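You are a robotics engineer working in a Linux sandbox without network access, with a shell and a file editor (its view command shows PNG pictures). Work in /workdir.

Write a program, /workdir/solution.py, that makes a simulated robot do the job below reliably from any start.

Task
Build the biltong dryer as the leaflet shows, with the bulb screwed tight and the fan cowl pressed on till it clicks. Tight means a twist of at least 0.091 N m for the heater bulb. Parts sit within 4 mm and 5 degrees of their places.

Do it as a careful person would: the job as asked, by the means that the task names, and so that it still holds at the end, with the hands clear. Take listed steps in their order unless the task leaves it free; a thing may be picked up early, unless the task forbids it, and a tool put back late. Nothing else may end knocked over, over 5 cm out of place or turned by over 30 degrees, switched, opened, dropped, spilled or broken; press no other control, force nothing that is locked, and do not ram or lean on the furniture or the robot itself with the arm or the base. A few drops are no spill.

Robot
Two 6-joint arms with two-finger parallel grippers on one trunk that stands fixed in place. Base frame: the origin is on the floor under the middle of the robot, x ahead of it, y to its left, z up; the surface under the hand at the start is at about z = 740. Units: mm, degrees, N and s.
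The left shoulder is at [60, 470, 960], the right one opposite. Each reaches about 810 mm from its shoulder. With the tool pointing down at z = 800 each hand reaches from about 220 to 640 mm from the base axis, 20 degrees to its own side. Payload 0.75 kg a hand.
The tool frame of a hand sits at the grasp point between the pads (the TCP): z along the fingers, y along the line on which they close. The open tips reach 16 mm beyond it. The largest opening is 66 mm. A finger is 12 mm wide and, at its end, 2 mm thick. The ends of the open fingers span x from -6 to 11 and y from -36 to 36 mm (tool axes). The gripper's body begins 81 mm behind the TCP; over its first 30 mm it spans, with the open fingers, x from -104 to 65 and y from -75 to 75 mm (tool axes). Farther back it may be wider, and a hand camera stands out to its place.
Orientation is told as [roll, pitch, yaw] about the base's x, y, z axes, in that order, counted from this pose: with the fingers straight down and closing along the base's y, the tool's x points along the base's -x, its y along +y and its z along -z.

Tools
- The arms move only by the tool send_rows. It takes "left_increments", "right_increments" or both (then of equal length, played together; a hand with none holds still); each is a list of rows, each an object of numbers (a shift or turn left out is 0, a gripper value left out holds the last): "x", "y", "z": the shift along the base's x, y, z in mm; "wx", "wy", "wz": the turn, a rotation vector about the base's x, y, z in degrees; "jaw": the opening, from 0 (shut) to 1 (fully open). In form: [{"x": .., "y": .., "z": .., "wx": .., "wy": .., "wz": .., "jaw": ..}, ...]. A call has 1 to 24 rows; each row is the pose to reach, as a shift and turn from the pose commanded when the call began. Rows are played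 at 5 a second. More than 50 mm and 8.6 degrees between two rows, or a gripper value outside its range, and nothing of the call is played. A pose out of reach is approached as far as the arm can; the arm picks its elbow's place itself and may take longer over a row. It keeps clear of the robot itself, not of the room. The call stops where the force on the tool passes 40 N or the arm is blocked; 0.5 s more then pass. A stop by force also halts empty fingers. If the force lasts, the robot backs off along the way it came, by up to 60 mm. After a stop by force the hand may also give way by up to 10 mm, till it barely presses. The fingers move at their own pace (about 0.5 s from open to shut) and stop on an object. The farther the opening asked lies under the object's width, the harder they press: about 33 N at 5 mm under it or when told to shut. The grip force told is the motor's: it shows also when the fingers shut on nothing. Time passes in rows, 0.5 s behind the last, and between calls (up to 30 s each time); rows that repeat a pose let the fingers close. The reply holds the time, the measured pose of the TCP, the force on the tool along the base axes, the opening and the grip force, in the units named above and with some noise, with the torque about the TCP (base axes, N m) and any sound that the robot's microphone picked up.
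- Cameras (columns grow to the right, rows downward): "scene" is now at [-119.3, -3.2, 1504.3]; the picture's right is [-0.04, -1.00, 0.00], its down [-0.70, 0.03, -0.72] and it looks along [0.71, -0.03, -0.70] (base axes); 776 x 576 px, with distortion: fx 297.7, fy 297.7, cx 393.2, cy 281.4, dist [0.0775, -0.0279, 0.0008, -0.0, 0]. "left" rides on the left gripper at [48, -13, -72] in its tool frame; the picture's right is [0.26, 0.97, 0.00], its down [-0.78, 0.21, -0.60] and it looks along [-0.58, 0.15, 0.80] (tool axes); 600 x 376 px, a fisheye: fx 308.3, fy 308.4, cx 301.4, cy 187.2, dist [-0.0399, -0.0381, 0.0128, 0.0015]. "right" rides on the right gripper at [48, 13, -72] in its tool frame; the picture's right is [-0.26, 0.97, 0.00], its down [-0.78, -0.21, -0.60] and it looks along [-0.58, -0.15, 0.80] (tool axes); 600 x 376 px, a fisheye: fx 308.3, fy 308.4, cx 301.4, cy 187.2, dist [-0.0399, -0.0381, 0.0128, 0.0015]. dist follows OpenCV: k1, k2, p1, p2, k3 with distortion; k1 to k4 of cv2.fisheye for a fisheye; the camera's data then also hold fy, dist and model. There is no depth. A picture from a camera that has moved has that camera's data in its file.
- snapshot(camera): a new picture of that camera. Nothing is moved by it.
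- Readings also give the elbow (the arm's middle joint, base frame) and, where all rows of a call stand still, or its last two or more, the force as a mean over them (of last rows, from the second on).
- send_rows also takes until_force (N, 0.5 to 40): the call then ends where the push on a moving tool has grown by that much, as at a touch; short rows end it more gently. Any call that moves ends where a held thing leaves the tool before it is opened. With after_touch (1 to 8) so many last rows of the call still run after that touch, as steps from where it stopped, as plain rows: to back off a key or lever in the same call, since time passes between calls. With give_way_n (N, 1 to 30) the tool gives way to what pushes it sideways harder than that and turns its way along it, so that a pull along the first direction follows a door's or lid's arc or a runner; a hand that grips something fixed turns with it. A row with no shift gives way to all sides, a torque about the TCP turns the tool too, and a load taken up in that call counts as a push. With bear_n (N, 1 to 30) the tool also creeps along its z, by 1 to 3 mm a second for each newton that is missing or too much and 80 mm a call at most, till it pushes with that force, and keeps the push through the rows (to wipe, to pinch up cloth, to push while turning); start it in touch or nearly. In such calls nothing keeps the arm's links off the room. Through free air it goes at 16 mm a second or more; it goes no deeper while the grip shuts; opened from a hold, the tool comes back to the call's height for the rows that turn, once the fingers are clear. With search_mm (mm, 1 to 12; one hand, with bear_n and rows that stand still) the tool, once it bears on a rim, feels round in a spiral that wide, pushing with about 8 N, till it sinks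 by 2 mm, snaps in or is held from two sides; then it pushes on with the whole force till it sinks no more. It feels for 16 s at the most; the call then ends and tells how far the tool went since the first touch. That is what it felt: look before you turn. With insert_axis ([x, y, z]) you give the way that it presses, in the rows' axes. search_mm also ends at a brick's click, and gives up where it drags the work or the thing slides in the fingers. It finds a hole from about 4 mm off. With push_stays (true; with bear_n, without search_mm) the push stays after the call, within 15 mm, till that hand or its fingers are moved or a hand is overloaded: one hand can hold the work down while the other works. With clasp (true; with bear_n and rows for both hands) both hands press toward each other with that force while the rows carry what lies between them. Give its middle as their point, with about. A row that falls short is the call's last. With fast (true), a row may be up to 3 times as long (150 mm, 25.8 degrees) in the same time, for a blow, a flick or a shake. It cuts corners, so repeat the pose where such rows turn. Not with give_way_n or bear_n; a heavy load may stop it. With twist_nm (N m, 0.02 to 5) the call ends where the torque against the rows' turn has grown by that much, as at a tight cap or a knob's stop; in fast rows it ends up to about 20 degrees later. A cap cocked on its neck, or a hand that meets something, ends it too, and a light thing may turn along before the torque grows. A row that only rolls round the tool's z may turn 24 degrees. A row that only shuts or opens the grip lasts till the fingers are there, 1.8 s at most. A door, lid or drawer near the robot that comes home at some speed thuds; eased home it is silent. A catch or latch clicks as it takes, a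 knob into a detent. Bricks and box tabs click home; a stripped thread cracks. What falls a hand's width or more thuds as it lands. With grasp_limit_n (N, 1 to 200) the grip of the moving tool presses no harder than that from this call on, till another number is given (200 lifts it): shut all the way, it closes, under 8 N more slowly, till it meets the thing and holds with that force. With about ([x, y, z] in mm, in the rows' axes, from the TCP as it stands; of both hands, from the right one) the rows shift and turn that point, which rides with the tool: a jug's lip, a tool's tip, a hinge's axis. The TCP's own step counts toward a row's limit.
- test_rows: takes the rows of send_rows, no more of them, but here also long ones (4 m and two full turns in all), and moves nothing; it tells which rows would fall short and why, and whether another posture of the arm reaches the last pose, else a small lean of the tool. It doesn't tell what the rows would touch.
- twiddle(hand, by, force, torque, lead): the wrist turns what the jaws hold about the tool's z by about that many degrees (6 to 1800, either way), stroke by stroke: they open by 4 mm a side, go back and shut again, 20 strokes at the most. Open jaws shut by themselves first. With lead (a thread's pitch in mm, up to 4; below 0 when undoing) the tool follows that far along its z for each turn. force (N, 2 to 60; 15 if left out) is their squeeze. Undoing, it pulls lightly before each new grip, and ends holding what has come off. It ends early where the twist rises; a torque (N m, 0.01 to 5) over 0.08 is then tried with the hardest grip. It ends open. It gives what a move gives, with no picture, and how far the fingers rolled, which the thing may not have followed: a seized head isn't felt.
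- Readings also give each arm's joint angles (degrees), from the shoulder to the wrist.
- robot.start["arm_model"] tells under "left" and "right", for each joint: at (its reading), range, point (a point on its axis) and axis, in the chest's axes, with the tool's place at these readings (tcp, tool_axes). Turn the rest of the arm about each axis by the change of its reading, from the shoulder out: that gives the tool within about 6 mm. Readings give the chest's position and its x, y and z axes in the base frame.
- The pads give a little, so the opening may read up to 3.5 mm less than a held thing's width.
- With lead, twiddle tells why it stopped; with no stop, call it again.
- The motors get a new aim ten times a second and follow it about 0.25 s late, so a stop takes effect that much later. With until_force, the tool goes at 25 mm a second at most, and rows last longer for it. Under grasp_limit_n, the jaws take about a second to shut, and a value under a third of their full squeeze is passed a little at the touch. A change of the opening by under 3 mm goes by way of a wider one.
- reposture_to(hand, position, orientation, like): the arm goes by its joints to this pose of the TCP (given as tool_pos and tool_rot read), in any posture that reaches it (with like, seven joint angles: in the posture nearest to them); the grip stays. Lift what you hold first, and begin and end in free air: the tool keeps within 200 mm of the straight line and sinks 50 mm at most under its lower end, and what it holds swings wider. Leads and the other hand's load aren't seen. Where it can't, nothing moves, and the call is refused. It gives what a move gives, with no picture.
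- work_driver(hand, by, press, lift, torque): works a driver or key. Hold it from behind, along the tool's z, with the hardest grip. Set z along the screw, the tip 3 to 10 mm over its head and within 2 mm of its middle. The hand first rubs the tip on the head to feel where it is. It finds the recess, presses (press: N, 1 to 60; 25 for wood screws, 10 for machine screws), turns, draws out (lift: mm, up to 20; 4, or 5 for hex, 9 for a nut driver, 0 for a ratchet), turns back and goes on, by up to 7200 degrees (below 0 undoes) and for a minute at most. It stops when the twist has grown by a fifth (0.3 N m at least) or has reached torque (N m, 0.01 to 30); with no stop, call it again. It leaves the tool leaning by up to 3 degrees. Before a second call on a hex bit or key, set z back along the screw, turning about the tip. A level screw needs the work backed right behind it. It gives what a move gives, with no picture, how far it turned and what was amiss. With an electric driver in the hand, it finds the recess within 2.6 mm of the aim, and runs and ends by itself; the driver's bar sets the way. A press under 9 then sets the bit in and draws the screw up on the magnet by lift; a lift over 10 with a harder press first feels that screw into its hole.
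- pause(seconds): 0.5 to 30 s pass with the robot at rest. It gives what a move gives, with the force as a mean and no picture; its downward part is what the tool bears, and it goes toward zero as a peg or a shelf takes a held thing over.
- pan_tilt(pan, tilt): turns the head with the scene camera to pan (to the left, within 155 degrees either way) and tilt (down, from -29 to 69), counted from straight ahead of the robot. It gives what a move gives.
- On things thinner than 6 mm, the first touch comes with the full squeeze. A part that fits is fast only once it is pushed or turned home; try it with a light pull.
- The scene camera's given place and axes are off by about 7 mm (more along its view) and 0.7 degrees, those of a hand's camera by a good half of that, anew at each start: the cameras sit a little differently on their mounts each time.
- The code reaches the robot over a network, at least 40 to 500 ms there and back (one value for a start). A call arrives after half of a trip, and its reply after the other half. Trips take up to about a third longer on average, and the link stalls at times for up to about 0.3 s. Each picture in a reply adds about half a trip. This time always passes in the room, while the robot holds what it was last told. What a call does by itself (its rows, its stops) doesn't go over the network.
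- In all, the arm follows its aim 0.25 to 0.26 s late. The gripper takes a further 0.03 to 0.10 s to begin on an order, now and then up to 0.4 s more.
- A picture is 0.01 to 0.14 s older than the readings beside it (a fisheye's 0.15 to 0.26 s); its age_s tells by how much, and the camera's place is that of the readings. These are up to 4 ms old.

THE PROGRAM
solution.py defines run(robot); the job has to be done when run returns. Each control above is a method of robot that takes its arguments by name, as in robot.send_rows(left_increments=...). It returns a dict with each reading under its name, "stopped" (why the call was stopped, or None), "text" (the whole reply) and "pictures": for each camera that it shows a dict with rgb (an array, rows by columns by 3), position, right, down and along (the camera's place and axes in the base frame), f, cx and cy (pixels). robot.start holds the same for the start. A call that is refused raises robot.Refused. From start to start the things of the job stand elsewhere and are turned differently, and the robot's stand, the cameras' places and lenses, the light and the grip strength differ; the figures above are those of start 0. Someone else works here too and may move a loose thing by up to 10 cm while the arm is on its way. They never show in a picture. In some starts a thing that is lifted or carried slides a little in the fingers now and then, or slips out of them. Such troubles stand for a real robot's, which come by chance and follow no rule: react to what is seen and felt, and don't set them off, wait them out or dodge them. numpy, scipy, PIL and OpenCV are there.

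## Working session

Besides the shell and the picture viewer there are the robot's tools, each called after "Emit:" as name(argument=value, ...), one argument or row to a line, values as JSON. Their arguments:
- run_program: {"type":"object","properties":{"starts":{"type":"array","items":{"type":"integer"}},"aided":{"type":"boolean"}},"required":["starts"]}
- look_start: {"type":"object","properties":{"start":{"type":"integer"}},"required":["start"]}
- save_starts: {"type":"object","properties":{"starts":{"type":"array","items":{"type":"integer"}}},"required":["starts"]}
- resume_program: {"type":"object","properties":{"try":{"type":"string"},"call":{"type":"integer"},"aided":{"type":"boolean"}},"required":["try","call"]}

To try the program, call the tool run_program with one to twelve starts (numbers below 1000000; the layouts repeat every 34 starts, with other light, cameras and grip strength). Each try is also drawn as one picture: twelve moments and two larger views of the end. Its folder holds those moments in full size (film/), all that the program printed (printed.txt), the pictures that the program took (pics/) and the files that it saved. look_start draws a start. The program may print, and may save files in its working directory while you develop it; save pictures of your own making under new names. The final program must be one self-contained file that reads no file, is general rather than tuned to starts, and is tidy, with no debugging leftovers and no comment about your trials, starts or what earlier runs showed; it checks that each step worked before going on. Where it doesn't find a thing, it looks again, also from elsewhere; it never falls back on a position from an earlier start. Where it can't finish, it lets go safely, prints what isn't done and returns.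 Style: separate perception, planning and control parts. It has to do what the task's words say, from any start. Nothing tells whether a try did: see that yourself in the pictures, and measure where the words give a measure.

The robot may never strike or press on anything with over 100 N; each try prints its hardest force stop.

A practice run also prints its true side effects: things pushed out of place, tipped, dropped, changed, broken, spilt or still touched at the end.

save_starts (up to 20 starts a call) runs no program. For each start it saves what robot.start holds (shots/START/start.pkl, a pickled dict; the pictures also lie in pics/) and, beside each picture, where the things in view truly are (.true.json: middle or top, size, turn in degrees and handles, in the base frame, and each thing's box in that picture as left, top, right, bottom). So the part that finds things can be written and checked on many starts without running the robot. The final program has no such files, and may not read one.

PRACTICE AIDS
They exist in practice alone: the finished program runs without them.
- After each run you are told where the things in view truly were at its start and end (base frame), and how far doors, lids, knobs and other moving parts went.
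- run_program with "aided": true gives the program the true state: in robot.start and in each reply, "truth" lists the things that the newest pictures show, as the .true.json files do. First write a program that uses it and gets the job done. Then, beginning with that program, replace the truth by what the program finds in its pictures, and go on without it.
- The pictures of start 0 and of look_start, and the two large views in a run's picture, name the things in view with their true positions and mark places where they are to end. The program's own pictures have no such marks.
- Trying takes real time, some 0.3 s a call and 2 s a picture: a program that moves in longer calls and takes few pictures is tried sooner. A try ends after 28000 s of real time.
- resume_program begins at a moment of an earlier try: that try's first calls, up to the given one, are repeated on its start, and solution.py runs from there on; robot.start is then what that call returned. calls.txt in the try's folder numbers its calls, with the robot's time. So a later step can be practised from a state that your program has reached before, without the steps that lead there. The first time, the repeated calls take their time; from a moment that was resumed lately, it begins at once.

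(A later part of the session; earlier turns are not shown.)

```bash
cd /workdir; cat src/4_finding.py
```

```text
# ======================================================================================
# Perception: finding things
# ======================================================================================

WORK_AREA = np.array([[150.0, -720.0], [860.0, 720.0]])
ON_TABLE = (15, 15, 0.1, 0.05, 0.05, 6)
ON_ANYTHING = (15, 15, 6, 6, 6, 8)
LEVEL = (15, 15, 3, 0.5, 0.5, 8)
ROUGHLY = (15, 15, 12, 2, 1, 6)
NUDGED = (5, 5, 0.7, 0.5, 0.5, 4)
IN_HAND = (3, 0.4, 3, 0.4, 3, 0.4)
ALONG_AXIS = (0.05, 0.05, 5, 0.01, 0.01, 0.01)
SEATED = collections.defaultdict(lambda: (2, 2, 2, 2, 2, 2), {
    POST: (1, 1, 3, 0.5, 0.5, 0.1), ROD: (3, 1, 2, 0.01, 0.5, 1), MESH: (1, 0.5, 3, 0.02, 1, 0.3), PANE: (1, 0.3, 3, 0.02, 1, 0.3)})
ROCKING = (0.3, 0.3, 0.02, 2, 2, 1.5)
UNSTEADY = (0.4, 0.4, 0.4, 0.07, 0.07, 0.07)


def around(point, span):
    return np.array([point[:2] - span, point[:2] + span])


def accounted_for(picture, scene, colour, height):
    """A mask of the pixels where known things may show this colour, or may hide what is at this height."""
    mask = np.zeros(picture.rgb.shape[:2], np.uint8)
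    share = np.linspace(0, 1, 5)[:, None, None]
    for thing in scene + picture.screens:
        eye = apply(inv(thing.pose), picture.eye)[0]
        for solid in thing.kind.bulk:
            if solid.colour in (colour, BLUE, UNSEEN) or apply(thing.pose, solid.corners)[:, 2].max() > height - 2:
                edges = solid.outline(eye)
                points = apply(thing.pose, (edges[:, 0] * share + edges[:, 1] * (1 - share)).reshape(-1, 3))
                if np.any(unit(points - picture.eye) @ picture.pose[:3, 2] > 0.4):
                    pixels = picture.project(points)
                    polygon = pixels[np.argsort(bearing(pixels - pixels.mean(0)))]
                    cv2.fillPoly(mask, [np.clip(polygon, -1e4, 1e4).round().astype(np.int32)], 1)
    return cv2.dilate(mask, np.ones((3, 3), np.uint8))


def plan_view(pictures, scene, colour, xs, ys, height):
    """How much the pictures show of a colour at each point of a level grid."""
    points = grid(xs, ys, [height])
    total, weights = 0.25 * 0.05, 0.05
    for picture in pictures:
        pixels = np.float32(picture.project(points)).reshape(len(xs), len(ys), 2)
        hidden = cv2.remap(accounted_for(picture, scene, colour, height), pixels, None, cv2.INTER_NEAREST)
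        detail = picture.focal[0] * (picture.eye[2] - height) / np.sum((points - picture.eye) ** 2, 1)
        weight = np.clip(detail, 0, 1).reshape(hidden.shape) * (hidden == 0) * picture.contains(pixels)
        shown = cv2.remap(likeness(colour, picture.rgb * picture.gain), pixels, None, cv2.INTER_LINEAR)
        total, weights = total + weight * shown, weights + weight
    return np.float32(total / weights)


def likely_poses(kind, look, pictures, scene, area, floor):
    """The poses within an area at which a look's probes score best, each with its score."""
    cell = 3.0 if kind.radius < 70 else 5.0
    pad = int(max(norm(points[:, :2], axis=1).max() for _, _, points in look.probes) / cell) + 2
    xs, ys = (np.arange(low - pad * cell, high + pad * cell, cell) for low, high in area.T)
    shape = (len(xs) - 2 * pad, len(ys) - 2 * pad)
    layers = {(colour, z): plan_view(pictures, scene, colour, xs, ys, floor + z)
              for colour, z in {(colour, z) for colour, _, points in look.probes for z in points[:, 2]}}
    best, best_yaw = np.full(shape, -1, np.float32), np.zeros(shape, np.float32)
    for yaw in np.arange(0, look.period or 1, 5 if kind.radius > 55 else 15):
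        score = np.zeros(shape, np.float32)
        for colour, weight, points in look.probes:
            cells = np.round(apply(turn(Z, yaw), points)[:, :2] / cell).astype(int) + pad
            score += np.float32(weight / len(points)) * sum(
                layers[colour, z][i:i + shape[0], j:j + shape[1]] for (i, j), z in zip(cells, points[:, 2]))
        best_yaw[score > best] = yaw
        best = np.maximum(best, score)
    for _ in range(4):
        i, j = np.unravel_index(best.argmax(), shape)
        if best[i, j] > 0.25:
            yield best[i, j], move(xs[i + pad], ys[j + pad], floor) @ turn(Z, float(best_yaw[i, j])) @ look.attitude
        cv2.circle(best, (int(j), int(i)), 8, -1, cv2.FILLED)


def agreement(outlines):
    """The share of the outlines' points that lie on edges in the pictures."""
    return sum(outline.agreeing().sum() for outline in outlines) / (sum(len(o.points) for o in outlines) + 4)


def level(thing):
    """A rod looks the same however it has rolled; its grips count on its y lying level."""
    if thing.kind is ROD:
        thing.pose = thing.pose @ move(z=5) @ turn(X, -bearing(thing.pose[2, [2, 1]])) @ move(z=-5)


def new_group(kind):
    """A thing that is yet to be found, with the parts that come standing in it."""
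    return [Thing(kind, np.eye(4))] + [Thing(held, place) for held, place in kind.holds]


def put_at(group, pose):
    """Moves things as one, so that the first of them has the pose."""
    change = pose @ inv(group[0].pose)
    for thing in group:
        thing.pose = change @ thing.pose


def nearest_alike(kind, pose, reference):
    """Of the poses in which a thing looks the same, the one that is turned least from the reference."""
    return min(pose @ turn(Z, np.arange(0, 360, kind.period or 3)), key=lambda other: norm(other - reference))


def could_lie_there(thing, scene):
    """Whether a thing at its pose rests on something, and isn't a known thing seen once more."""
    centres, radii = thing.beads
    twins = [other for other in scene if other.kind is thing.kind and np.all(np.abs(other.middle - thing.middle) < (7, 7, 20))]
    return min(clearance(centres, radii, scene), (centres[:, 2] - radii).min() - TABLE_Z) < 6 and not twins


def spot(group, pictures, scene, area, spread, floors=(0,), guesses=()):
    """Looks for things that move as one and that the scene lacks. Where they aren't seen, they stay and this is False."""
    thing, best, found = group[0], 0.22, None
    before = thing.pose
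    candidates = [(0.7, pose) for pose in guesses]
    for look, floor in itertools.product(thing.kind.looks, floors):
        candidates += likely_poses(thing.kind, look, pictures, scene, area, TABLE_Z + floor)
    for score, pose in sorted(candidates, key=lambda candidate: -candidate[0]):
        if score < best:
            break
        put_at(group, nearest_alike(thing.kind, pose, before))
        blur = 8 * max(picture.focal[0] / norm(thing.middle - picture.eye) for picture in pictures)
        alone = spread is ON_ANYTHING and clearance(*thing.beads, scene) > 6
        freedom = Freedom(group, move(*thing.middle), LEVEL if alone else spread)
        quality = agreement(fit(pictures, group, [freedom], scene + group, (2 + blur, 2 + blur / 2, 2)))
        if quality > (0.55 if thing.kind in STEADY else 0.45) and score * quality > best and could_lie_there(thing, scene):
            best, found = score * quality, thing.pose
            thing.note = (score, quality)
    put_at(group, before if found is None else found)
    level(thing)
    return found is not None


def find_table(picture):
    """The table top as a solid: the hull of the large green areas."""
    xs, ys = np.arange(100.0, 1100, 8), np.arange(-1000.0, 1000, 8)
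    green = np.uint8(plan_view([picture], [], GREEN, xs, ys, TABLE_Z) > 0.6)
    _, labels = cv2.connectedComponents(cv2.dilate(cv2.erode(green, np.ones((4, 4))), np.ones((14, 14))))
    areas = np.bincount(labels.ravel(), labels.ravel() > 0)
    i, j = np.nonzero((areas[labels] > areas.max() / 10) & cv2.erode(green, np.ones((3, 3))))
    corners = cv2.approxPolyDP(cv2.convexHull(np.float32(np.c_[xs[i], ys[j]])), 6, True)[:, 0]
    return Solid(GREEN, [(x, y, z) for x, y in corners for z in (0, 2 * TABLE_Z)])


def find_mount(calibration, picture, gap):
    """Finds where a hand's camera sits, from how it shows the open fingers."""
    fingers = hand_pieces(np.eye(4), gap)[:2]
    picture.pose, picture.arms, picture.finger_places = calibration.given_mount, [], []
    freedom = Freedom([picture], picture.pose, (4, 4, 4, 0.35, 0.35, 0.35))
    quality = agreement(fit([picture], fingers, [freedom], fingers, (40, 25, 12, 8, 5, 3, 2, 2)))
    calibration.mount = picture.pose
    return quality


def coarse_turn(picture, scene):
    """The turn of a camera that best lays the colours of known things on those in its picture."""
    pixels = grid(np.arange(4, picture.size[0], 9), np.arange(4, picture.size[1], 9))
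    rays = picture.rays(pixels)
    _, colours, _ = first_hits(scene, picture.eye, rays)
    landing = picture.eye[:2] + rays[:, :2] * (TABLE_Z - picture.eye[2]) / np.minimum(rays[:, 2:], -1e-3)
    known = np.where(colours == GREEN, np.all((landing > WORK_AREA[0]) & (landing < WORK_AREA[1]), 1), colours <= WHITE)
    rays, colours = rays[known], colours[known]
    shown = np.stack([cv2.blur(likeness(colour, picture.rgb * picture.gain), (7, 7)) for colour in range(WHITE + 1)])
    shown[:, accounted_for(picture, [], BLACK, 0) > 0] = 0.5

    def score(vector):
        seen_at = picture.project(picture.eye + rays @ from_twist(np.r_[0, 0, 0, vector])[:3, :3])
        column, row = np.clip(seen_at, 0, picture.size - 1).astype(int).T
        return np.where(picture.contains(seen_at), shown[colours, row, column], 0.5) @ np.where(colours == GREEN, 0.4, 1)

    best = np.zeros(3)
    for step, count in ((3.0, 5), (1.0, 2)):
        best = max(best + step * grid(*[np.arange(-count, count + 1)] * 3), key=score)
    return best


def register(picture, calibration, landmarks):
    """Adds a picture to an arm's calibration, which may still be far off."""
    if len(calibration.members) < 3:
        picture.pose = displaced(picture.pose, np.r_[0, 0, 0, coarse_turn(picture, landmarks + [PLATFORM])])
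    fit([picture], landmarks, [Freedom([picture], picture.pose, (15, 15, 15, 3, 3, 3))], landmarks, (24, 16, 10, 6))
    calibration.learn(picture)


def adjust(pictures, calibrations, groups, slack, reaches):
    """Fits the arms' calibrations, the pictures and the groups of things to one another."""
    things = [thing for group in groups for thing in group.members]
    return fit(pictures, things, list(calibrations) + groups + slack, things + [PLATFORM], reaches)


def refine(group, pictures, scene, spread):
    """Lays things that move as one on close pictures. Where these don't show them, they stay and this is False."""
    before = group[0].pose
    freedom = Freedom(group, move(*group[0].middle), spread)
    shown = agreement(fit(pictures, group[:1], [freedom], scene, (14, 8, 5, 3, 2))) > 0.35
    if not shown:
        put_at(group, before)
    level(group[0])
    return shown


def landmarks_for(kind, dryer):
    """The parts of the dryer by which a kind's place is best told."""
    kinds = (LID,) if kind in (FAN, COWL) else (BASE, POST, MESH) if kind in (MESH, PANE, ROD, LID) else (BASE,)
    return [part for part in dryer if part.kind in kinds]


def find_in_hand(part, pinch, picture, scene):
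    """Lays a held part on its hand's picture, also where it has slid down between the fingers."""
    held, findings = part.pose, []
    for drop in range(0, int(min(30, part.kind.height / 2 + 5)), 4):
        part.pose = move(z=-drop) @ held
        shown = agreement(fit([picture], [part], [Freedom([part], pinch, IN_HAND)], scene, (12, 6, 3, 2)))
        findings.append((shown - (drop and 0.06 + 0.002 * drop), part.pose if drop else held))
        if shown > 0.85:
            break
    part.pose = max(findings, key=lambda finding: finding[0])[1]


def relate(part, frame, spread, dryer, pictures, scene):
    """Measures a part against the dryer, in its own hand's picture and in further ones.

    Returns how the hand's pose has to be corrected, and how well the part and the dryer were seen.
    """
    corrected = frame
    for _ in range(4):
        hand, own = Freedom([pictures[0], part], corrected, (1.5, 1.5, 1.5, 0.2, 0.2, 0.2)), Freedom([part], corrected, spread)
        freedoms = [hand, own, Freedom(dryer, dryer[0].pose, (2, 2, 0.02, 0.01, 0.01, 1))]
        freedoms += [Freedom([picture], picture.pose, (1.5, 1.5, 1.5, 0.25, 0.25, 0.25)) for picture in pictures[1:]]
        outlines = fit(pictures, [part] + landmarks_for(part.kind, dryer), freedoms, scene, (14, 8, 5, 3, 2, 2))
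        corrected = hand.frame
        if norm(own.used) < 4:
            break
    return (corrected @ inv(frame), agreement([outline for outline in outlines if outline.thing is part]),
            agreement([outline for outline in outlines if outline.thing is not part]))


def post_top(post, pictures, scene):
    """How well a post is seen, and where its top is as it leans in its socket."""
    upright, findings = post.pose, []
    for reaches, bonus in (((4, 3, 2, 2), 0.04), ((12, 8, 5, 3, 2, 2), 0)):
        outlines = fit(pictures, [post], [Freedom([post], upright @ move(z=8), ROCKING)], scene, reaches)
        findings.append((agreement(outlines) + bonus, (post.pose @ move(z=POST.height))[:3, 3]))
        post.pose = upright
    return max(findings, key=lambda finding: finding[0])


def sits_at(part, goal):
    """Whether a part, as measured, is in a place. A bulb or a cowl that is only set on may lean and stand higher."""
    offset = inv(goal) @ nearest_alike(part.kind, part.pose, goal)
    corners = part.kind.bounds.corners
    shifts = apply(offset, corners) - corners
    aside, up = {BULB: (5, 10), COWL: (5, 9), FAN: (5, 7), ROD: (3.5, 7), DISH: (3.5, 3.2)}.get(part.kind, (3.5, 4.5))
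    return norm(shifts.mean(0)[:2]) < aside and np.abs(shifts[:, 2]).max() < up and abs(bearing(offset[:3, 0])) < 6


class Eyes:
    """Takes pictures and gives each the pose that its camera truly had."""

    def __init__(self, robot, arms):
        self.robot, self.arms = robot, arms
        self.head_error = np.eye(4)
        self.gains = {}
        self.biases = {hand: [] for hand in HANDS}

    def take(self, camera):
        return self.develop(camera, self.robot.snapshot(camera=camera)["pictures"][camera])

    def develop(self, camera, data):
        screens = [piece for hand, arm in self.arms.items() if hand != camera for piece in arm.pieces()]
        if camera == "scene":
            picture = Picture(data, camera_pose(data) @ self.head_error, screens)
        else:
            arm = self.arms[camera]
            tool = camera_pose(data) @ inv(arm.calibration.given_mount)
            self.biases[camera].append(tool_pose(camera, arm.reading)[:3, 3] - tool[:3, 3])
            arm.reading = joints_for(camera, move(*np.median(self.biases[camera], 0)) @ tool)
            picture = Picture(data, arm.calibration.camera(arm.reading), screens, arm.pieces()[:2], arm.reading)
        picture.balance(self.gains.get(camera))
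        self.gains.setdefault(camera, picture.gain)
        return picture
```

```bash
cd /workdir; cat src/3_vision.py
```

```text
# ======================================================================================
# Perception: pictures, colours, and fitting shapes to them
# ======================================================================================

TABLE_RGB = np.array([106.0, 135.0, 119.0])
# Each colour as a path from lit to shaded through (log red/green, log blue/green, log lightness).
COLOUR_PATHS = {
    GREEN: [(-0.21, -0.10, 5.2), (-0.23, -0.20, 4.1), (-0.18, -0.18, 3.6)],
    WOOD: [(0.07, -0.19, 5.45), (0.17, -0.42, 5.15), (0.29, -0.62, 4.5), (0.28, -0.70, 3.9)],
    BROWN: [(0.27, -0.24, 5.0), (0.38, -0.33, 4.3), (0.45, -0.35, 3.5)],
    RED: [(0.65, -0.02, 5.0), (1.10, -0.10, 4.4), (1.30, -0.15, 3.6)],
    WHITE: [(0.0, 0.0, 5.6), (0.02, -0.07, 5.2), (0.0, -0.04, 4.9)],
    BLACK: [(-0.02, 0.02, 4.3), (0.02, -0.04, 2.2)],
    BLUE: [(-0.11, 0.03, 5.3), (-0.14, 0.02, 4.9)],
}


def colour_table():
    """How much each of 64 x 64 x 64 balanced RGB values looks like each colour, from 0 to 1."""
    rgb = grid(*[np.arange(2, 256, 4)] * 3).astype(np.float32)
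    logs = np.log(rgb + 8)
    scale = np.array([0.055, 0.075, 0.35], np.float32)
    feature = np.c_[logs[:, 0] - logs[:, 1], logs[:, 2] - logs[:, 1], np.log(rgb.mean(1) + 8)] / scale
    gaps = np.full((len(COLOUR_PATHS), len(rgb)), np.inf, np.float32)
    for colour, path in COLOUR_PATHS.items():
        for a, b in itertools.pairwise(np.float32(path) / scale):
            along = np.clip((feature - a) @ (b - a) / np.sum((b - a) ** 2), 0, 1)
            gaps[colour] = np.minimum(gaps[colour], norm(feature - a - along[:, None] * (b - a), axis=1))
    odds = np.exp(-1.5 * (gaps - gaps.min(0)))
    shares = odds / odds.sum(0)
    glossy = shares[BLACK] + 0.35 * (shares[WHITE] + shares[BLUE])
    dark = np.clip((170 - rgb.mean(1)) / 110, 0, 1)
    bright = np.clip((rgb.min(1) - 115) / 100, 0, 1)
    return np.vstack([shares, dark, bright, glossy, 0 * dark]).astype(np.float16).reshape(-1, 64, 64, 64)


COLOUR_TABLE = colour_table()


def likeness(colour, rgb):
    cell = np.clip(rgb, 0, 255).astype(np.uint8) >> 2
    return COLOUR_TABLE[colour, cell[..., 0], cell[..., 1], cell[..., 2]].astype(np.float32)


def camera_pose(data):
    """The camera's pose as the robot gives it."""
    u, _, v = np.linalg.svd(np.array([data["right"], data["down"], data["along"]]).T)
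    pose = move(*data["position"])
    pose[:3, :3] = u @ v
    return pose


class Picture:
    """A picture with its lens, its pose, and the parts of the robot that screen things in it."""

    def __init__(self, data, pose, arms=(), fingers=(), reading=None):
        self.pose, self.arms, self.reading = pose, list(arms), reading
        self.finger_places = [inv(pose) @ finger.pose for finger in fingers]
        self.rgb = np.ascontiguousarray(data["rgb"], np.uint8)
        self.size = np.array(self.rgb.shape[1::-1])
        self.focal = np.array([data["f"], data.get("fy", data["f"])])
        self.centre = np.array([data["cx"], data["cy"]])
        self.fisheye = data.get("model") == "fisheye"
        self.bend = np.asarray(data.get("dist", np.zeros(5)), float)
        self.gain = np.ones(3, np.float32)

    @property
    def eye(self):
        return self.pose[:3, 3]

    @property
    def screens(self):
        return [Thing(FINGER, self.pose @ place) for place in self.finger_places] + self.arms

    def _stretch(self, radius):
        powers = self.bend if self.fisheye else self.bend[[0, 1, 4]]
        return np.polyval(np.r_[powers[::-1], 1.0], np.minimum(radius, 1.7) ** 2)

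    def project(self, points):
        local = (points - self.eye) @ self.pose[:3, :3]
        aside = np.hypot(local[..., 0], local[..., 1]) + 1e-9
        radius = np.arctan2(aside, local[..., 2]) if self.fisheye else aside / np.maximum(local[..., 2], 1.0)
        return local[..., :2] * (radius * self._stretch(radius) / aside)[..., None] * self.focal + self.centre

    def rays(self, pixels):
        flat = (pixels - self.centre) / self.focal
        radius = bent = norm(flat, axis=-1)
        for _ in range(6):
            radius = bent / self._stretch(radius)
        angle = (radius if self.fisheye else np.arctan(radius))[..., None]
        return np.concatenate([unit(flat) * np.sin(angle), np.cos(angle)], -1) @ self.pose[:3, :3].T

    def contains(self, pixels):
        inside = np.all((pixels > 3) & (pixels < self.size - 4), -1)
        return inside & (norm(pixels - self.centre, axis=-1) < 0.97 * self.focal[0]) if self.fisheye else inside

    def sample(self, pixels):
        """Balanced RGB at a 2-D array of pixel positions."""
        found = cv2.remap(self.rgb, pixels.astype(np.float32), None, cv2.INTER_CUBIC, borderMode=cv2.BORDER_REPLICATE)
        return found * self.gain

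    def balance(self, earlier):
        """Sets the gain so that the table gets its usual colour. A camera's cast is found only once."""
        pixels = self.project(grid(np.arange(250, 800, 12), np.arange(-550, 650, 12), [TABLE_Z]))
        pixels = np.vstack([self.centre, pixels[self.contains(pixels)]])
        rgb = self.sample(pixels[None])[0] + 1
        if earlier is None:
            rgb = rgb[rgb[:, 1] >= min(70, rgb[:, 1].max())]
            greenness = rgb[:, 1] / rgb[:, 0]
            table = rgb[greenness >= np.quantile(greenness, 0.8) - 0.07]
            self.gain = np.float32(TABLE_RGB / np.median(table, 0))
        else:
            table = (rgb * earlier)[likeness(GREEN, rgb * earlier) > 0.6]
            exposure = TABLE_RGB[1] / np.median(table[:, 1]) if len(table) > 100 else 1.0
            self.gain = np.float32(earlier * np.clip(exposure, 0.7, 1.3))


def first_hits(things, eye, rays):
    """For each ray: how far it goes, the colour that it meets, and the index of the thing."""
    depth, colour, owner = np.full(len(rays), np.inf), np.full(len(rays), GREEN), np.full(len(rays), -1)
    for index, thing in enumerate(things):
        offset = thing.middle - eye
        near = np.flatnonzero(offset @ offset - np.maximum(rays @ offset, 0) ** 2 < thing.kind.radius ** 2)
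        if len(near):
            axes = thing.pose[:3, :3]
            local_eye, local_rays = (eye - thing.pose[:3, 3]) @ axes, rays[near] @ axes
            for solid in thing.kind.solids:
                reach = solid.depth(local_eye, local_rays)
                nearer = reach < depth[near]
                hit = near[nearer]
                depth[hit], colour[hit], owner[hit] = reach[nearer], solid.colour, index
    return depth, colour, owner


class Outline:
    """Points on those edges of a thing that a picture should show, and where it does show them."""

    def __init__(self, picture, thing, scene):
        self.picture, self.thing = picture, thing
        eye = apply(inv(thing.pose), picture.eye)[0]
        pieces = [(solid, solid.outline(eye)) for solid in thing.kind.solids if solid.colour != UNSEEN]
        edges = np.vstack([found for _, found in pieces])
        source = np.concatenate([np.full(len(found), i) for i, (_, found) in enumerate(pieces)])
        lengths = norm(unit(edges[:, 0] - eye) - unit(edges[:, 1] - eye), axis=1) * picture.focal[0]
        ends = np.cumsum(lengths)
        spacing = np.clip(ends[-1] / 150, 1.5, 6.0)
        along = np.arange(spacing / 2, ends[-1], spacing)
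        edge = np.searchsorted(ends, along)
        span = edges[edge, 0] - edges[edge, 1]
        self.points = edges[edge, 1] + span * ((ends[edge] - along) / lengths[edge])[:, None]
        self.colours = np.array([solid.colour for solid, _ in pieces])[source[edge]]
        inward = np.array([solid.corners.mean(0) for solid, _ in pieces])[source[edge]] - self.points
        pixels = self.pixels()
        self.normals = unit(self.pixels(0.1 * unit(span)) - pixels)[:, ::-1] * [1, -1]
        self.normals *= np.sign(np.sum(self.normals * (self.pixels(0.01 * inward) - pixels), 1))[:, None]
        shown = picture.contains(pixels) & self._stands_out(pixels, scene, norm(self.points - eye, axis=1))
        self.points, self.colours, self.normals = self.points[shown], self.colours[shown], self.normals[shown]
        self.seen_at, self.seen = pixels[shown], np.zeros(shown.sum(), bool)

    def pixels(self, offset=0.0):
        return self.picture.project(apply(self.thing.pose, self.points + offset))

    def _stands_out(self, pixels, scene, distance):
        """Whether each point is unhidden, and has another colour beside it."""
        things = [self.thing] + [other for other in scene + self.picture.screens if other is not self.thing]
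        rays = self.picture.rays(np.vstack([pixels + step * self.normals for step in (0.6, -2.5, 3.0)]))
        depth, colour, owner = (found.reshape(3, -1) for found in first_hits(things, self.picture.eye, rays))
        screened = np.any((owner > 0) & (depth < distance - 20), 0)
        return (owner[0] == 0) & (colour[0] == self.colours) & (colour[1] != self.colours) & ~screened

    def match(self, reach):
        """Looks up to reach pixels either way for the step into each edge's own colour."""
        if not len(self.points):
            return
        steps = np.arange(-reach - 2, reach + 2.01, 0.5)
        pixels = self.pixels()
        rgb = self.picture.sample(pixels[:, None] + self.normals[:, None] * steps[:, None])
        total = np.cumsum(likeness(self.colours[:, None], rgb), 1)
        total = np.c_[np.zeros(len(total)), total]
        rise = (total[:, 9:] - total[:, 5:-4] - total[:, 4:-5] + total[:, :-9]) / 4
        contrast = norm(rgb[:, 6:-2] - rgb[:, 2:-6], axis=2)
        rise = np.where(self.colours[:, None] == METAL, contrast / (contrast + 50), rise)
        best = np.argmax(rise * (1 - 0.3 * (steps[4:-4] / reach) ** 2), 1)
        self.seen = rise[np.arange(len(best)), best] > 0.2
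        self._sharpen(pixels + self.normals * steps[4:-4][best, None])

    def _sharpen(self, pixels):
        """Finds each edge to a fraction of a pixel, in a mix of the channels that shading changes least."""
        steps = np.arange(-3, 3.01, 0.5)
        rgb = self.picture.sample(pixels[:, None] + self.normals[:, None] * steps[:, None])
        rgb = 160 * (rgb / 160) ** 1.5
        sides = np.stack([rgb[:, -4:-1].mean(1), rgb[:, 1:4].mean(1)], 2)
        clutter = 15.0 ** 2 * np.eye(3) + 0.12 ** 2 * sides @ sides.transpose(0, 2, 1)
        value = (rgb @ np.linalg.solve(clutter, sides[..., :1] - sides[..., 1:]))[..., 0]
        slope = value[:, 4:] - value[:, :-4] + value[:, 3:-1] - value[:, 1:-3]
        peak, row = 1 + np.argmax(slope[:, 1:-1], 1), np.arange(len(slope))
        before, at, after = slope[row, peak - 1], slope[row, peak], slope[row, peak + 1]
        offset = steps[2:-2][peak] + np.clip(0.25 * (before - after) / np.minimum(before - 2 * at + after, -1e-9), -0.5, 0.5)
        self.seen_at = pixels + self.normals * offset[:, None]
        self.seen &= self.picture.contains(self.seen_at)

    def misses(self, offset=0.0):
        """How far inside the edge that was seen each point lies, in pixels."""
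        return np.sum((self.pixels(offset) - self.seen_at) * self.normals, 1)

    def slopes(self, misses):
        """How the misses change with a twist of the thing about the base's origin."""
        local = np.stack([(self.misses(0.01 * axis) - misses) / 0.01 for axis in np.eye(3)], 1)
        push = local @ self.thing.pose[:3, :3].T
        return np.c_[push, np.cross(apply(self.thing.pose, self.points), push)]

    def agreeing(self):
        return self.seen & (np.abs(self.misses()) < 1.3)


class Freedom:
    """How far things or pictures may together lie off their poses: along and about a frame's axes."""

    def __init__(self, members, frame, spread):
        self.members, self.frame = members, frame
        self.spread = np.array(spread, float)
        self.used = np.zeros(len(spread))
        self.covariance = np.diag(self.spread ** 2)

    def screws(self, _member):
        return screws(self.frame)

    def shift(self, step):
        change = self.frame @ from_twist(step) @ inv(self.frame)
        self.frame, self.used = change @ self.frame, self.used + step
        for member in self.members:
            member.pose = change @ member.pose


def fit(pictures, things, freedoms, scene, reaches):
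    """Uses the freedoms to lay the things' edges on those in the pictures. Returns the outlines."""
    bounds = np.cumsum([0] + [len(freedom.spread) for freedom in freedoms])
    blocks = [slice(a, b) for a, b in itertools.pairwise(bounds)]
    stiffness = np.concatenate([freedom.spread for freedom in freedoms]) ** -2.0
    for reach in reaches:
        outlines = [Outline(picture, thing, scene) for picture in pictures for thing in things]
        links = []
        for outline in outlines:
            outline.match(reach)
            link = np.zeros((6, bounds[-1]))
            for freedom, block in zip(freedoms, blocks):
                for member, sign in ((outline.thing, 1), (outline.picture, -1)):
                    if member in freedom.members:
                        link[:, block] += sign * freedom.screws(member)
            links.append(link)
        for tolerance in (0.6 * reach, 0.4 * reach, 0.3 * reach):
            normal = np.diag(stiffness)
            pull = -stiffness * np.concatenate([freedom.used for freedom in freedoms])
            for outline, link in zip(outlines, links):
                if outline.seen.any():
                    misses = outline.misses()
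                    slopes = outline.slopes(misses)
                    weighted = slopes.T * (outline.seen / (tolerance ** 2 + misses ** 2) * 0.5)
                    normal += link.T @ (weighted @ slopes) @ link
                    pull -= link.T @ (weighted @ misses)
            covariance = inv(normal)
            step = covariance @ pull
            for freedom, block in zip(freedoms, blocks):
                freedom.shift(step[block])
                freedom.covariance = covariance[block, block]
    return outlines


class Calibration:
    """An arm's joint offsets and the true mount of its camera. It serves fit as a freedom."""

    def __init__(self, hand):
        self.hand = hand
        self.given_mount = (move(48.45, -12.87 * SIDE[hand], -72.37 + 0.33 * SIDE[hand])
                            @ turn(Z, 165.16 * SIDE[hand]) @ turn(Y, 36.64) @ turn(Z, -90))
        self.mount = self.given_mount
        self.members, self.rough_poses = [], []
        self.spread = np.array([3.0] * 6 + [0.3] * 3 + [0.25] * 3)
        self.used = np.zeros(12)
        self.covariance = np.diag(self.spread ** 2)

    @property
    def offsets(self):
        return self.used[:6]

    def true_tool(self, reading):
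        return tool_pose(self.hand, reading + self.offsets)

    def camera(self, reading):
        return self.true_tool(reading) @ self.mount

    def screws(self, picture):
        return np.c_[joint_screws(self.hand, picture.reading + self.offsets), screws(self.true_tool(picture.reading))]

    def shift(self, step):
        tools = [self.true_tool(picture.reading) for picture in self.members]
        self.used = self.used + step
        self.mount = from_twist(step[6:]) @ self.mount
        for picture, old in zip(self.members, tools):
            picture.pose = self.true_tool(picture.reading) @ from_twist(step[6:]) @ inv(old) @ picture.pose

    def learn(self, picture):
        """Takes in a picture whose pose is roughly known, and sets the offsets that best explain all such poses."""
        self.members.append(picture)
        self.rough_poses.append(picture.pose)

        def misses(offsets):
            self.used[:6] = offsets
            return np.r_[offsets / self.spread[:6], np.ravel([
                difference(pose, self.camera(member.reading)) / (4, 4, 4, 0.8, 0.8, 0.8)
                for member, pose in zip(self.members, self.rough_poses)])]

        self.used[:6] = least_squares(misses, self.offsets + 0.01, loss="soft_l1", f_scale=2).x
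        for member in self.members:
            member.pose = self.camera(member.reading)
```

```bash
cd /workdir; cat src/6_control.py; cat tools/trace.py
```

```text
# ======================================================================================
# Control
# ======================================================================================

ROW_KEYS = ("x", "y", "z", "wx", "wy", "wz")
ROWS_A_SECOND, MOST_ROWS = 5, 24
FINE = np.array([0.3, 0.3, 1.2, 0.5, 0.5, 0.4])
COARSE = np.array([1.2, 1.2, 1.8, 0.8, 0.8, 0.8])
SIDEWAYS = np.array([1.0, 1.0, 10, 1.5, 1.5, 0.8])
SOFTNESS = np.array([0, 0.22, 0.15, 0.58, 0.33, 0])  # degrees for each N m


def sag_and_friction(hand, joints, mass):
    """How far each soft joint hangs below its command, and how far it can be off that without moving."""
    _, upper, _, fore, wrist, tool = link_poses(hand, joints)
    torque = np.zeros(6)
    for kg, link, along, bearers in ((0.65, upper, 208, 2), (0.47, fore, 180, 3), (0.64, wrist, 117, 6), (mass, tool, 25, 6)):
        rises = jacobian(hand, joints, (link @ move(z=along))[:3, 3])[2]
        torque[:bearers] -= kg * 9.81e-3 * np.degrees(rises[:bearers])
    return (SOFTNESS * torque + [0, 0.18, -0.04, 0, 0, 0],
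            [0, 0.12, 0.075, 0.12, 0.17, 0] * np.abs(torque) + [0.14, 0.46, 0.22, 0.12, 0.2, 0.2])


class Arm:
    """One arm: what it reads, what it holds, and the moves that it can make. Postures and poses are true ones."""

    def __init__(self, robot, hand):
        self.robot, self.hand = robot, hand
        self.calibration = Calibration(hand)
        self.twin = self.load = self.hold = self.held_gap = self.origin = self.refuge = self.command = None
        self.push, self.in_command, self.heard_click = 0.0, False, False
        self._note(robot.start)

    @property
    def joints(self):
        return self.reading + self.calibration.offsets

    @property
    def tool(self):
        return tool_pose(self.hand, self.joints)

    def pieces(self):
        return arm_pieces(self.hand, self.joints, self.gap)

    def _note(self, reply):
        pose = move(*reply[f"{self.hand}_tool_pos"])
        pose[:3, :3] = Rotation.from_euler("xyz", reply[f"{self.hand}_tool_rot"], degrees=True).as_matrix()
        self.reading = joints_for(self.hand, pose @ FINGERS_DOWN)
        self.gap = reply[f"{self.hand}_finger_gap"]
        self.heard_click |= any(sound in reply["text"] for sound in ("heard: snap", "click"))
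        if self.twin and reply["stopped"]:
            self.lose_command()
            self.twin.lose_command()
        if self.load and self.gap < max(self.held_gap - 6, self.held_gap / 3):
            lost, self.load = self.load, None
            lost.pose = self.origin
            raise Trouble(f"the {lost.kind.name} slipped out of the fingers", lost)
        if self.load:
            self.load.pose = self.tool @ self.hold
        return reply

    def _aim(self, joints):
        """The joint angles to command so that the arm rests in a posture with its push, and the friction there."""
        sag, friction = sag_and_friction(self.hand, joints, self.load.kind.mass if self.load else 0)
        if self.push:
            foot = (tool_pose(self.hand, joints) @ (self.hold if self.load else PINCH))[:3, 3]
            sag = sag + SOFTNESS * self.push * np.degrees(jacobian(self.hand, joints, foot)[2]) / 1000
        return joints - self.calibration.offsets - sag, friction

    def _commands(self, postures, lead=0.0):
        """Poses to command so that the joints pass through the postures, each ahead by the joints' friction."""
        last = self.joints
        for joints in postures:
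            aim, friction = self._aim(joints)
            lead, last = np.clip(lead + 4 * (joints - last), -friction, friction), joints
            yield tool_pose(self.hand, aim + lead)

    def _resting_command(self, joints):
        return tool_pose(self.hand, self._aim(joints)[0])

    def lose_command(self):
        """At the start and after any stop, both arms rest without a push, under commands that aren't told."""
        self.push, self.in_command = 0.0, False
        self.command = self._resting_command(self.joints)

    def take_command(self):
        """Rows count from the commanded pose. This sets it, and the arm stays where it is."""
        angles = Rotation.from_matrix((self.command @ FINGERS_DOWN)[:3, :3]).as_euler("xyz", degrees=True)
        with contextlib.suppress(self.robot.Refused):
            reply = self.robot.reposture_to(hand=self.hand, position=self.command[:3, 3].tolist(), orientation=angles.tolist())
            self.in_command = True
            self._note(reply)

    def play(self, commands, gap=None, **options):
        """Sends poses as rows, in as many calls as it takes. Returns the last reply."""
        poses = []
        for last, pose in itertools.pairwise([self.command, *commands]):
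            step = difference(pose, last)
            count = 1 + int(max(norm(step[:3]) / 48, norm(step[3:]) / 8.3))
            poses += [displaced(last, step * (i + 1) / count) for i in range(count)]
        jaw = {} if gap is None else {"jaw": float(np.clip(gap / WIDEST_GAP, 0, 1))}
        for batch in np.array_split(poses, -(-len(poses) // MOST_ROWS)):
            rows = [dict(zip(ROW_KEYS, difference(pose, self.command).tolist()), **jaw) for pose in batch]
            reply = self.robot.send_rows(**{f"{self.hand}_increments": rows}, **options)
            self.command = batch[-1]
            if self._note(reply)["stopped"]:
                break
        return reply

    def follow(self, path, speed=170.0, gap=None, push=0.0):
        """Goes through the postures, pressing down with so many newtons, and comes to rest at the last."""
        if not self.in_command:
            self.take_command()
        postures, self.push = [self.joints], push
        for start, goal in itertools.pairwise([self.joints, *path[1:]]):
            postures += list(np.linspace(start, goal, 2 + int(way_length(start, goal) * ROWS_A_SECOND / speed))[1:])
        postures[-1:] = [postures[-1] + share * (postures[-2] - postures[-1]) for share in (0.4, 0.1, 0, 0, 0)]
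        reply = self.play([*self._commands(postures, 4 * (postures[2] - postures[0])), self._resting_command(postures[-1])], gap)
        if reply["stopped"]:
            raise Trouble(f"the {self.hand} arm met something")

    def glide(self, tool, speed=80.0, gap=None):
        self.follow(straight_path(self.hand, self.tool, tool), speed, gap)

    def settle(self, goal, offset=np.eye(4), tolerance=FINE):
        """Nudges the joints till a frame on the tool is at the goal. The sticky shoulder is spared small steps."""
        for _ in range(8):
            frame = self.tool @ offset
            error = difference(goal, frame) / tolerance
            if np.abs(error).max() < 1:
                break
            slopes = jacobian(self.hand, self.joints, frame[:3, 3]) / tolerance[:, None]
            step = np.linalg.solve(slopes.T @ slopes + 0.5 * np.eye(6), slopes.T @ error)
            if abs(step[1]) < 0.2:
                step = np.linalg.solve(slopes.T @ slopes + np.diag([0.5, 1e6, 0.5, 0.5, 0.5, 0.5]), slopes.T @ error)
            self.play([*self._commands([self.joints + step] * 2), self._resting_command(self.joints + step)])

    def set_gap(self, gap):
        if abs(min(gap, WIDEST_GAP) - self.gap) > 1.5:
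            self.play([self.command] * 2, gap)

    def grip(self, thing, width):
        """Shuts the fingers on a thing, which they centre and square between them."""
        self.set_gap(0)
        if not max(width - 5, width / 5) < self.gap < width + (7 if thing.kind in PANELS else 3):
            self.set_gap(max(width, self.gap) + OPEN_TO_TAKE)
            raise Trouble(f"the fingers missed the {thing.kind.name}", thing)
        self.load, self.origin, self.hold, self.held_gap = thing, thing.pose, inv(self.tool) @ thing.pose, min(self.gap, width)

    def release(self):
        """Lets what the load stands on take its weight, and opens the fingers a little."""
        self.load, self.push = None, 0.0
        self.play([self._resting_command(self.joints)] * 2)
        self.set_gap(self.gap + 1 + OPEN_TO_LEAVE)

    def carry(self, poses, speed, push=0.0):
        """Takes the load through poses that lie close together."""
        tools = [self.tool, *(poses @ inv(self.hold))]
        self.follow([self.joints] + [joints for a, b in itertools.pairwise(tools)
                                     for joints in straight_path(self.hand, a, b)[1:]], speed, push=push)

    def screw(self, angles, torque):
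        """Turns the tool clockwise about its axis under a light push. Returns whether the torque stopped it."""
        self.push = 1.5
        start = self._resting_command(self.joints)
        self.play([start] * 2)
        stopped = self.play(start @ turn(Z, angles), twist_nm=torque)["stopped"]
        self.release()
        return stopped

    def press(self, tool):
        """Presses down harder and harder till a click is heard, and eases off again."""
        posture = joints_for(self.hand, tool)
        for push in (4, 10, 16, 22, 28, 33, 37):
            self.follow([self.joints, posture], push=push)
            if self.heard_click:
                break
        self.follow([self.joints, posture], push=push / 2)
# development tracing: wraps the program's functions with logging, overlays and checkpoints
import functools,glob
def shot(pics,outs,things,tag):
    ims=[draw(p,outs,things,2) for p in pics if p.fisheye][-2:]
    if ims: cv2.imwrite('o_%s_%s.jpg'%(''.join(c for c in pics[0].name if c.isdigit()).zfill(4),tag),np.hstack(ims))
_fit=fit; LAST={}
def fit(pictures,things,freedoms,scene,reaches):
    o=_fit(pictures,things,freedoms,scene,reaches); who=sys._getframe(1).f_code.co_name
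    if who not in('spot','register','adjust','find_mount'):
        log('  %s'%who,' '.join('%s:%s'%(t.kind.name[:5],'/'.join('%.2f(%d)'%(agreement([x]),len(x.points)) for x in o if x.thing is t)) for t in things),*[str(f.used.round(1)+0).replace('0.','.').replace(' . ',' 0 ') if 0 else '('+' '.join('%.2g'%round(v,1) if abs(v)>=.05 else '0' for v in f.used)+')' for f in freedoms[:2]]); shot(pictures,o,[],who)
    return o
def wrapm(cls,name,before=None,after=None):
    f=getattr(cls,name)
    def g(self,*a,**k):
        if before: before(self,*a,**k)
        r=f(self,*a,**k)
        if after: after(self,r,*a,**k)
        return r
    setattr(cls,name,g)
def _t(self,m,thing=None): log('TROUBLE',m); Exception.__init__(self,m); self.thing=thing
Trouble.__init__=_t
def ck(b,tag): save(b,'ck%d.pkl'%b.shop.robot.n); log('CHECKPOINT',b.shop.robot.n,tag)
wrapm(Arm,'settle',None,lambda s,r,goal,offset=np.eye(4),tolerance=None:log('  settled',difference(goal,s.tool@offset).round(1)))
wrapm(Workshop,'take',lambda s,t,g:log('TAKE',desc(t),g.hand,'tilt %d roll %d'%(lean(g.pose),np.degrees(np.arcsin((t.pose@g.pose)[2,1])))))
wrapm(Builder,'set_aside',lambda s,t,*a,**k:log('ASIDE',desc(t)))
wrapm(Workshop,'find_again',None,lambda s,r,g,*a:log('REFOUND',desc(g[0])))
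wrapm(Builder,'span',None,lambda s,r,*a:log('  SPAN',r.round(1)))
def _ad(s,p):
    g=min((s.base.pose@q for q in PLACES[p.kind]),key=lambda g:norm(g[:3,3]-p.pose[:3,3])); m=move(*p.kind.bounds.middle)
    log('CHECK',p.kind.name,to_twist(inv(g@m)@nearest_alike(p.kind,p.pose,g)@m).round(1))
wrapm(Builder,'adopt',_ad)
def _sg(s,r,arm,place): LAST['goal']=r[0]; LAST['part']=arm.load; log('  SIGHT',to_twist(inv(r[0])@arm.load.pose).round(1))
wrapm(Builder,'sight',None,_sg)
wrapm(Arm,'carry',None,lambda s,r,poses,*v:len(poses)>1 and LAST.get('part') is s.load and log('  CARRIED',to_twist(inv(LAST['goal'])@s.load.pose).round(1),'dq',(s.joints-joints_for(s.hand,poses[-1]@inv(s.hold))).round(1)))
wrapm(Builder,'insert',None,lambda s,r,arm,place:log('INSERTED',to_twist(inv(s.base.pose@place)@arm.load.pose).round(1)))
wrapm(Builder,'add',None,lambda s,r,p,pl:ck(s,p.kind.name))
wrapm(Builder,'set_base',None,lambda s,r:ck(s,'base'))
wrapm(Builder,'tighten',None,lambda s,r,b:ck(s,'tight'))
def only(*kinds):
    f=Builder.add_all
    Builder.add_all=lambda s,k:k in kinds and f(s,k)
    if BULB not in kinds: Builder.tighten=lambda *a:None
    if COWL not in kinds: Builder.snap_on=lambda *a:None
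def start_no(): return int(os.getcwd().split('start')[-1])
def resume(robot,path):
    o=restore(path,Spy(robot,int(path.split('ck')[-1][:-4]))); b=o if isinstance(o,Builder) else Builder(o)
    for a,t in itertools.permutations(b.shop.arms.values()): a.twin=t
    return b
def guarded(f):
    def run(robot):
        try: f(robot)
        except Exception as e: log(traceback.format_exc()); print('EXC',repr(e))
    return run
Arm.push=0.0; Arm.in_command=True; Arm.heard_click=False; Builder.stand_is_shifted=False; Builder.base_is_set=True; Builder.bulb_is_tight=False
wrapm(Builder,'bulb_height',None,lambda s,r,*a:log('BULBZ %.1f'%r,desc(s.base)))
```

```bash
cd /workdir; grep -n "ROD\b\|LID\b\|FAN\b" src/2_kit.py | head -30; cat tools/dump.py; cat tools/dev.py | head -80; cat /tmp/w/sol_full.py; tail -n 3 /tmp/w/dump*.txt
```

```text
103:LID = Kind("lid", 180,
132:ROD = Kind("rod", 180, [Solid(WOOD, np.vstack([circle(4.75, -60.5, 16), circle(4.75, 60.5, 16)])[:, ::-1] + [0, 0, 5])],
135:FAN = Kind("fan", 90, [box(GLOSSY, 38.6, 38.6, 0, 24.3), round_mark(WHITE, 7.3, 24.3)],
147:    ROD: [move(x, 0, DECK + NOTCH_FLOOR) @ turn(Z, 90) for x in (-50, 0, 50)],
148:    LID: [move(z=DECK + 158)],
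149:    FAN: [move(z=DECK + 158 + LID_DECK)],
152:STEADY = (BULB, DISH, SHIELD, ROD, LID, FAN, COWL)  # the kinds that stand firmly on the bare table
# dump.py SOLUTION RUN... : replays runs (SRC=their sources) and dumps the arguments of the fitting calls
exec(open('/workdir/tools/head.py').read().replace('import build;','import build;'))
sol=open(sys.argv[1]).read().split('\n',1)[1]; RUN=sys.argv[2]
exec(open('/workdir/tools/trace.py').read()); exec(open('/workdir/tools/replay.py').read())
os.makedirs('/tmp/w/d/'+RUN,exist_ok=True); os.chdir('/tmp/w/d/'+RUN)
shot=lambda *a:None; ck=lambda *a:None
rp=Replay(RUN)
class Spy:
    def __new__(c,r,n=0): return r
class Args: pass
def dumping(name):
    f=globals()[name]
    def g(*a):
        who=sys._getframe(1).f_code.co_name
        with open('%04d_%s_%s.pkl'%(rp.n,name,who),'wb') as o: _P(o).dump(a)
        return f(*a)
    globals()[name]=g
for n in('relate','post_top'): dumping(n)
checkpoint=lambda *a:None
exec(sol); run(rp)
# development harness: exec'd after the sources
import pickle,time,os,sys,traceback,io,gzip
np.set_printoptions(precision=2,suppress=True,linewidth=200)
from mont import montage
_f=None; T0=time.time(); MINUTES=1000
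def log(*a):
    global _f
    if os.environ.get('STDOUT'): return print(*a)
    if _f is None: _f=open('log.txt','a')
    print(*a,file=_f,flush=True)
KNOWN=('clock','left_','right_','chest','head pan','right joints','left joints','stops so far','stopped in')
def extra(rep): return [l for l in rep['text'].split('\n') if l.strip() and not l.startswith(KNOWN)]
class Spy:
    def __init__(s,robot,n=0):
        s.r=robot; s.n=n; s.start=robot.start; s.Refused=robot.Refused; s.shop=None; s.truth=robot.start.get('truth'); s.f=open('replies.pkl','wb'); pickle.dump(('start',{},dict(robot.start)),s.f); s.cpu=time.process_time(); s.quiet=False
    def __getattr__(s,name):
        def call(**kw):
            cpu=time.process_time()-s.cpu; t=time.time()
            if t>T0+60*MINUTES: raise TimeoutError('dev limit')
            try: rep=getattr(s.r,name)(**kw)
            except s.Refused as e:
                s.n+=1; log('#%d'%s.n,name,'REFUSED',e); raise
            s.n+=1; s.last=rep
            if rep.get('truth'): s.truth=rep['truth']
            pickle.dump((name,kw,dict(rep)),s.f); s.f.flush()
            h=kw.get('hand') or next((k[:-11] for k in kw if k.endswith('_increments')),None)
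            o={k:v for k,v in kw.items() if not k.endswith('_increments') and k not in('hand','position','orientation')}
            if h: log('#%d'%s.n,name[:4],h[0],len(kw.get(h+'_increments',[])),'cpu%.1f'%cpu,'t%.1f'%rep['clock'],rep[h+'_tool_pos'],'F',rep[h+'_ft_force'],'gap',rep[h+'_finger_gap'],o or '',(rep['stopped'] or '').replace('(the readings are from after the stop)','').replace('the commanded pose is now the measured one','CM'),extra(rep) or '')
            else: log('#%d'%s.n,name,'cpu%.1f'%cpu,o)
            s.cpu=time.process_time(); return rep
        return call
def replies(run):
    f=open('/workdir/runs/%s/replies.pkl'%run,'rb'); out=[]
    while True:
        try: out.append(pickle.load(f))
        except Exception: return out
class _P(pickle.Pickler):
    def persistent_id(s,o):
        if isinstance(o,Kind): return ('k',o.name)
        if o is PLATFORM: return ('p',)
        if isinstance(o,Spy): return ('r',)
        if isinstance(o,type) and globals().get(o.__name__) is o and o.__module__==Thing.__module__: return ('c',o.__name__)
def save(o,name):
    if hasattr(o,'__dict__'): o.chance=CHANCE.bit_generator.state
    with open(name,'wb') as f: _P(f).dump(o)
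def restore(path,robot=None):
    kinds={k.name:k for k in globals().values() if isinstance(k,Kind)}
    class U(pickle.Unpickler):
        def persistent_load(s,i): return kinds[i[1]] if i[0]=='k' else PLATFORM if i[0]=='p' else globals()[i[1]] if i[0]=='c' else robot
    o=U(open(path if path[0]=='/' else '/workdir/runs/'+path,'rb')).load()
    if hasattr(o,'chance'): CHANCE.bit_generator.state=o.chance
    return o
def checkpoint(shop,tag=''):
    save(shop,'ck%d.pkl'%shop.robot.n); log('CHECKPOINT',shop.robot.n,tag)
def desc(t): return '%s %s yaw %.1f lean %.1f %s'%(t.kind.name,t.middle.round(1),bearing(t.pose[:3,0]),lean(t.pose),np.array(getattr(t,'note',[])))
def draw(pic,outs=(),things=(),z=1,flip=True):
    im=cv2.resize(pic.rgb[...,::-1],None,fx=z,fy=z,interpolation=cv2.INTER_CUBIC)
    for t in things:
        for s in t.kind.solids:
            for a,b in s.outline(apply(inv(t.pose),pic.eye)[0]):
                P=apply(t.pose,np.linspace(a,b,8)); u=pic.project(P)
                if abs(u).max()<1500 and (unit(P-pic.eye)@pic.pose[:3,2]).min()>.2: cv2.polylines(im,[np.round(((u+.5)*z-.5)*16).astype(np.int32)],False,(255,0,255),1,cv2.LINE_AA,4)
    for o in outs:
        if o.picture is pic and len(o.points):
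            for u,a in zip(o.pixels(),o.agreeing()): cv2.circle(im,tuple(np.round((u+.5)*z-.5).astype(int)),1,(255,0,0) if a else (0,0,255),-1)
    return np.ascontiguousarray(im[::-1,::-1]) if pic.fisheye and flip else im
PICS=[]
_dev=Eyes.develop
def _develop(self,camera,data):
    p=_dev(self,camera,data); p.name='%s%d'%(camera,getattr(self.robot,'n',0)); PICS.append(p); del PICS[:-14]; return p
Eyes.develop=_develop
exec(open('/workdir/tools/head.py').read()); exec(open('/workdir/tools/trace.py').read())
MINUTES=80
SKIP=set(); NOW=[None]
_aa=Builder.add_all
def add_all(s,k):
    NOW[0]=k
    if k not in SKIP: _aa(s,k)
Builder.add_all=add_all
@guarded
def run(robot):
    shop=Workshop(Spy(robot)); shop.wake(); shop.survey(); checkpoint(shop,'survey')
    b=Builder(shop)
    for _ in range(3):
        try: b.build(); break
        except TimeoutError: raise
        except Exception as e:
            log('GAVEUP',traceback.format_exc()); print('GAVEUP',repr(e)); SKIP.add(NOW[0]); b.bulb_is_tight=True; shop.clear_hands()
            if NOW[0] in (None,POST,LID,COWL): break
    shop.clear_hands(); log('DONE'); print('undone',b.undone())
==> /tmp/w/dump34.txt <==
Trouble: no grip takes the mesh panel to its place

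EXC Trouble('no grip takes the mesh panel to its place')

==> /tmp/w/dump35.txt <==
Trouble: the fan can't be taken anywhere

EXC Trouble("the fan can't be taken anywhere")

==> /tmp/w/dump36.txt <==

==> /tmp/w/dump37.txt <==
Trouble: the left arm was stopped: stopped in row 6 (left hand): the force on the tool passed its limit at 40 N (the readings are from after the stop); the commanded pose is now the measured one

EXC Trouble('the left arm was stopped: stopped in row 6 (left hand): the force on the tool passed its limit at 40 N (the readings are from after the stop); the commanded pose is now the measured one')

==> /tmp/w/dump38.txt <==
IndexError: list index out of range

EXC IndexError('list index out of range')

==> /tmp/w/dump42.txt <==
IndexError: list index out of range

EXC IndexError('list index out of range')

==> /tmp/w/dump43.txt <==
IndexError: list index out of range

EXC IndexError('list index out of range')

==> /tmp/w/dump44.txt <==
IndexError: list index out of range

EXC IndexError('list index out of range')

==> /tmp/w/dump51.txt <==
```

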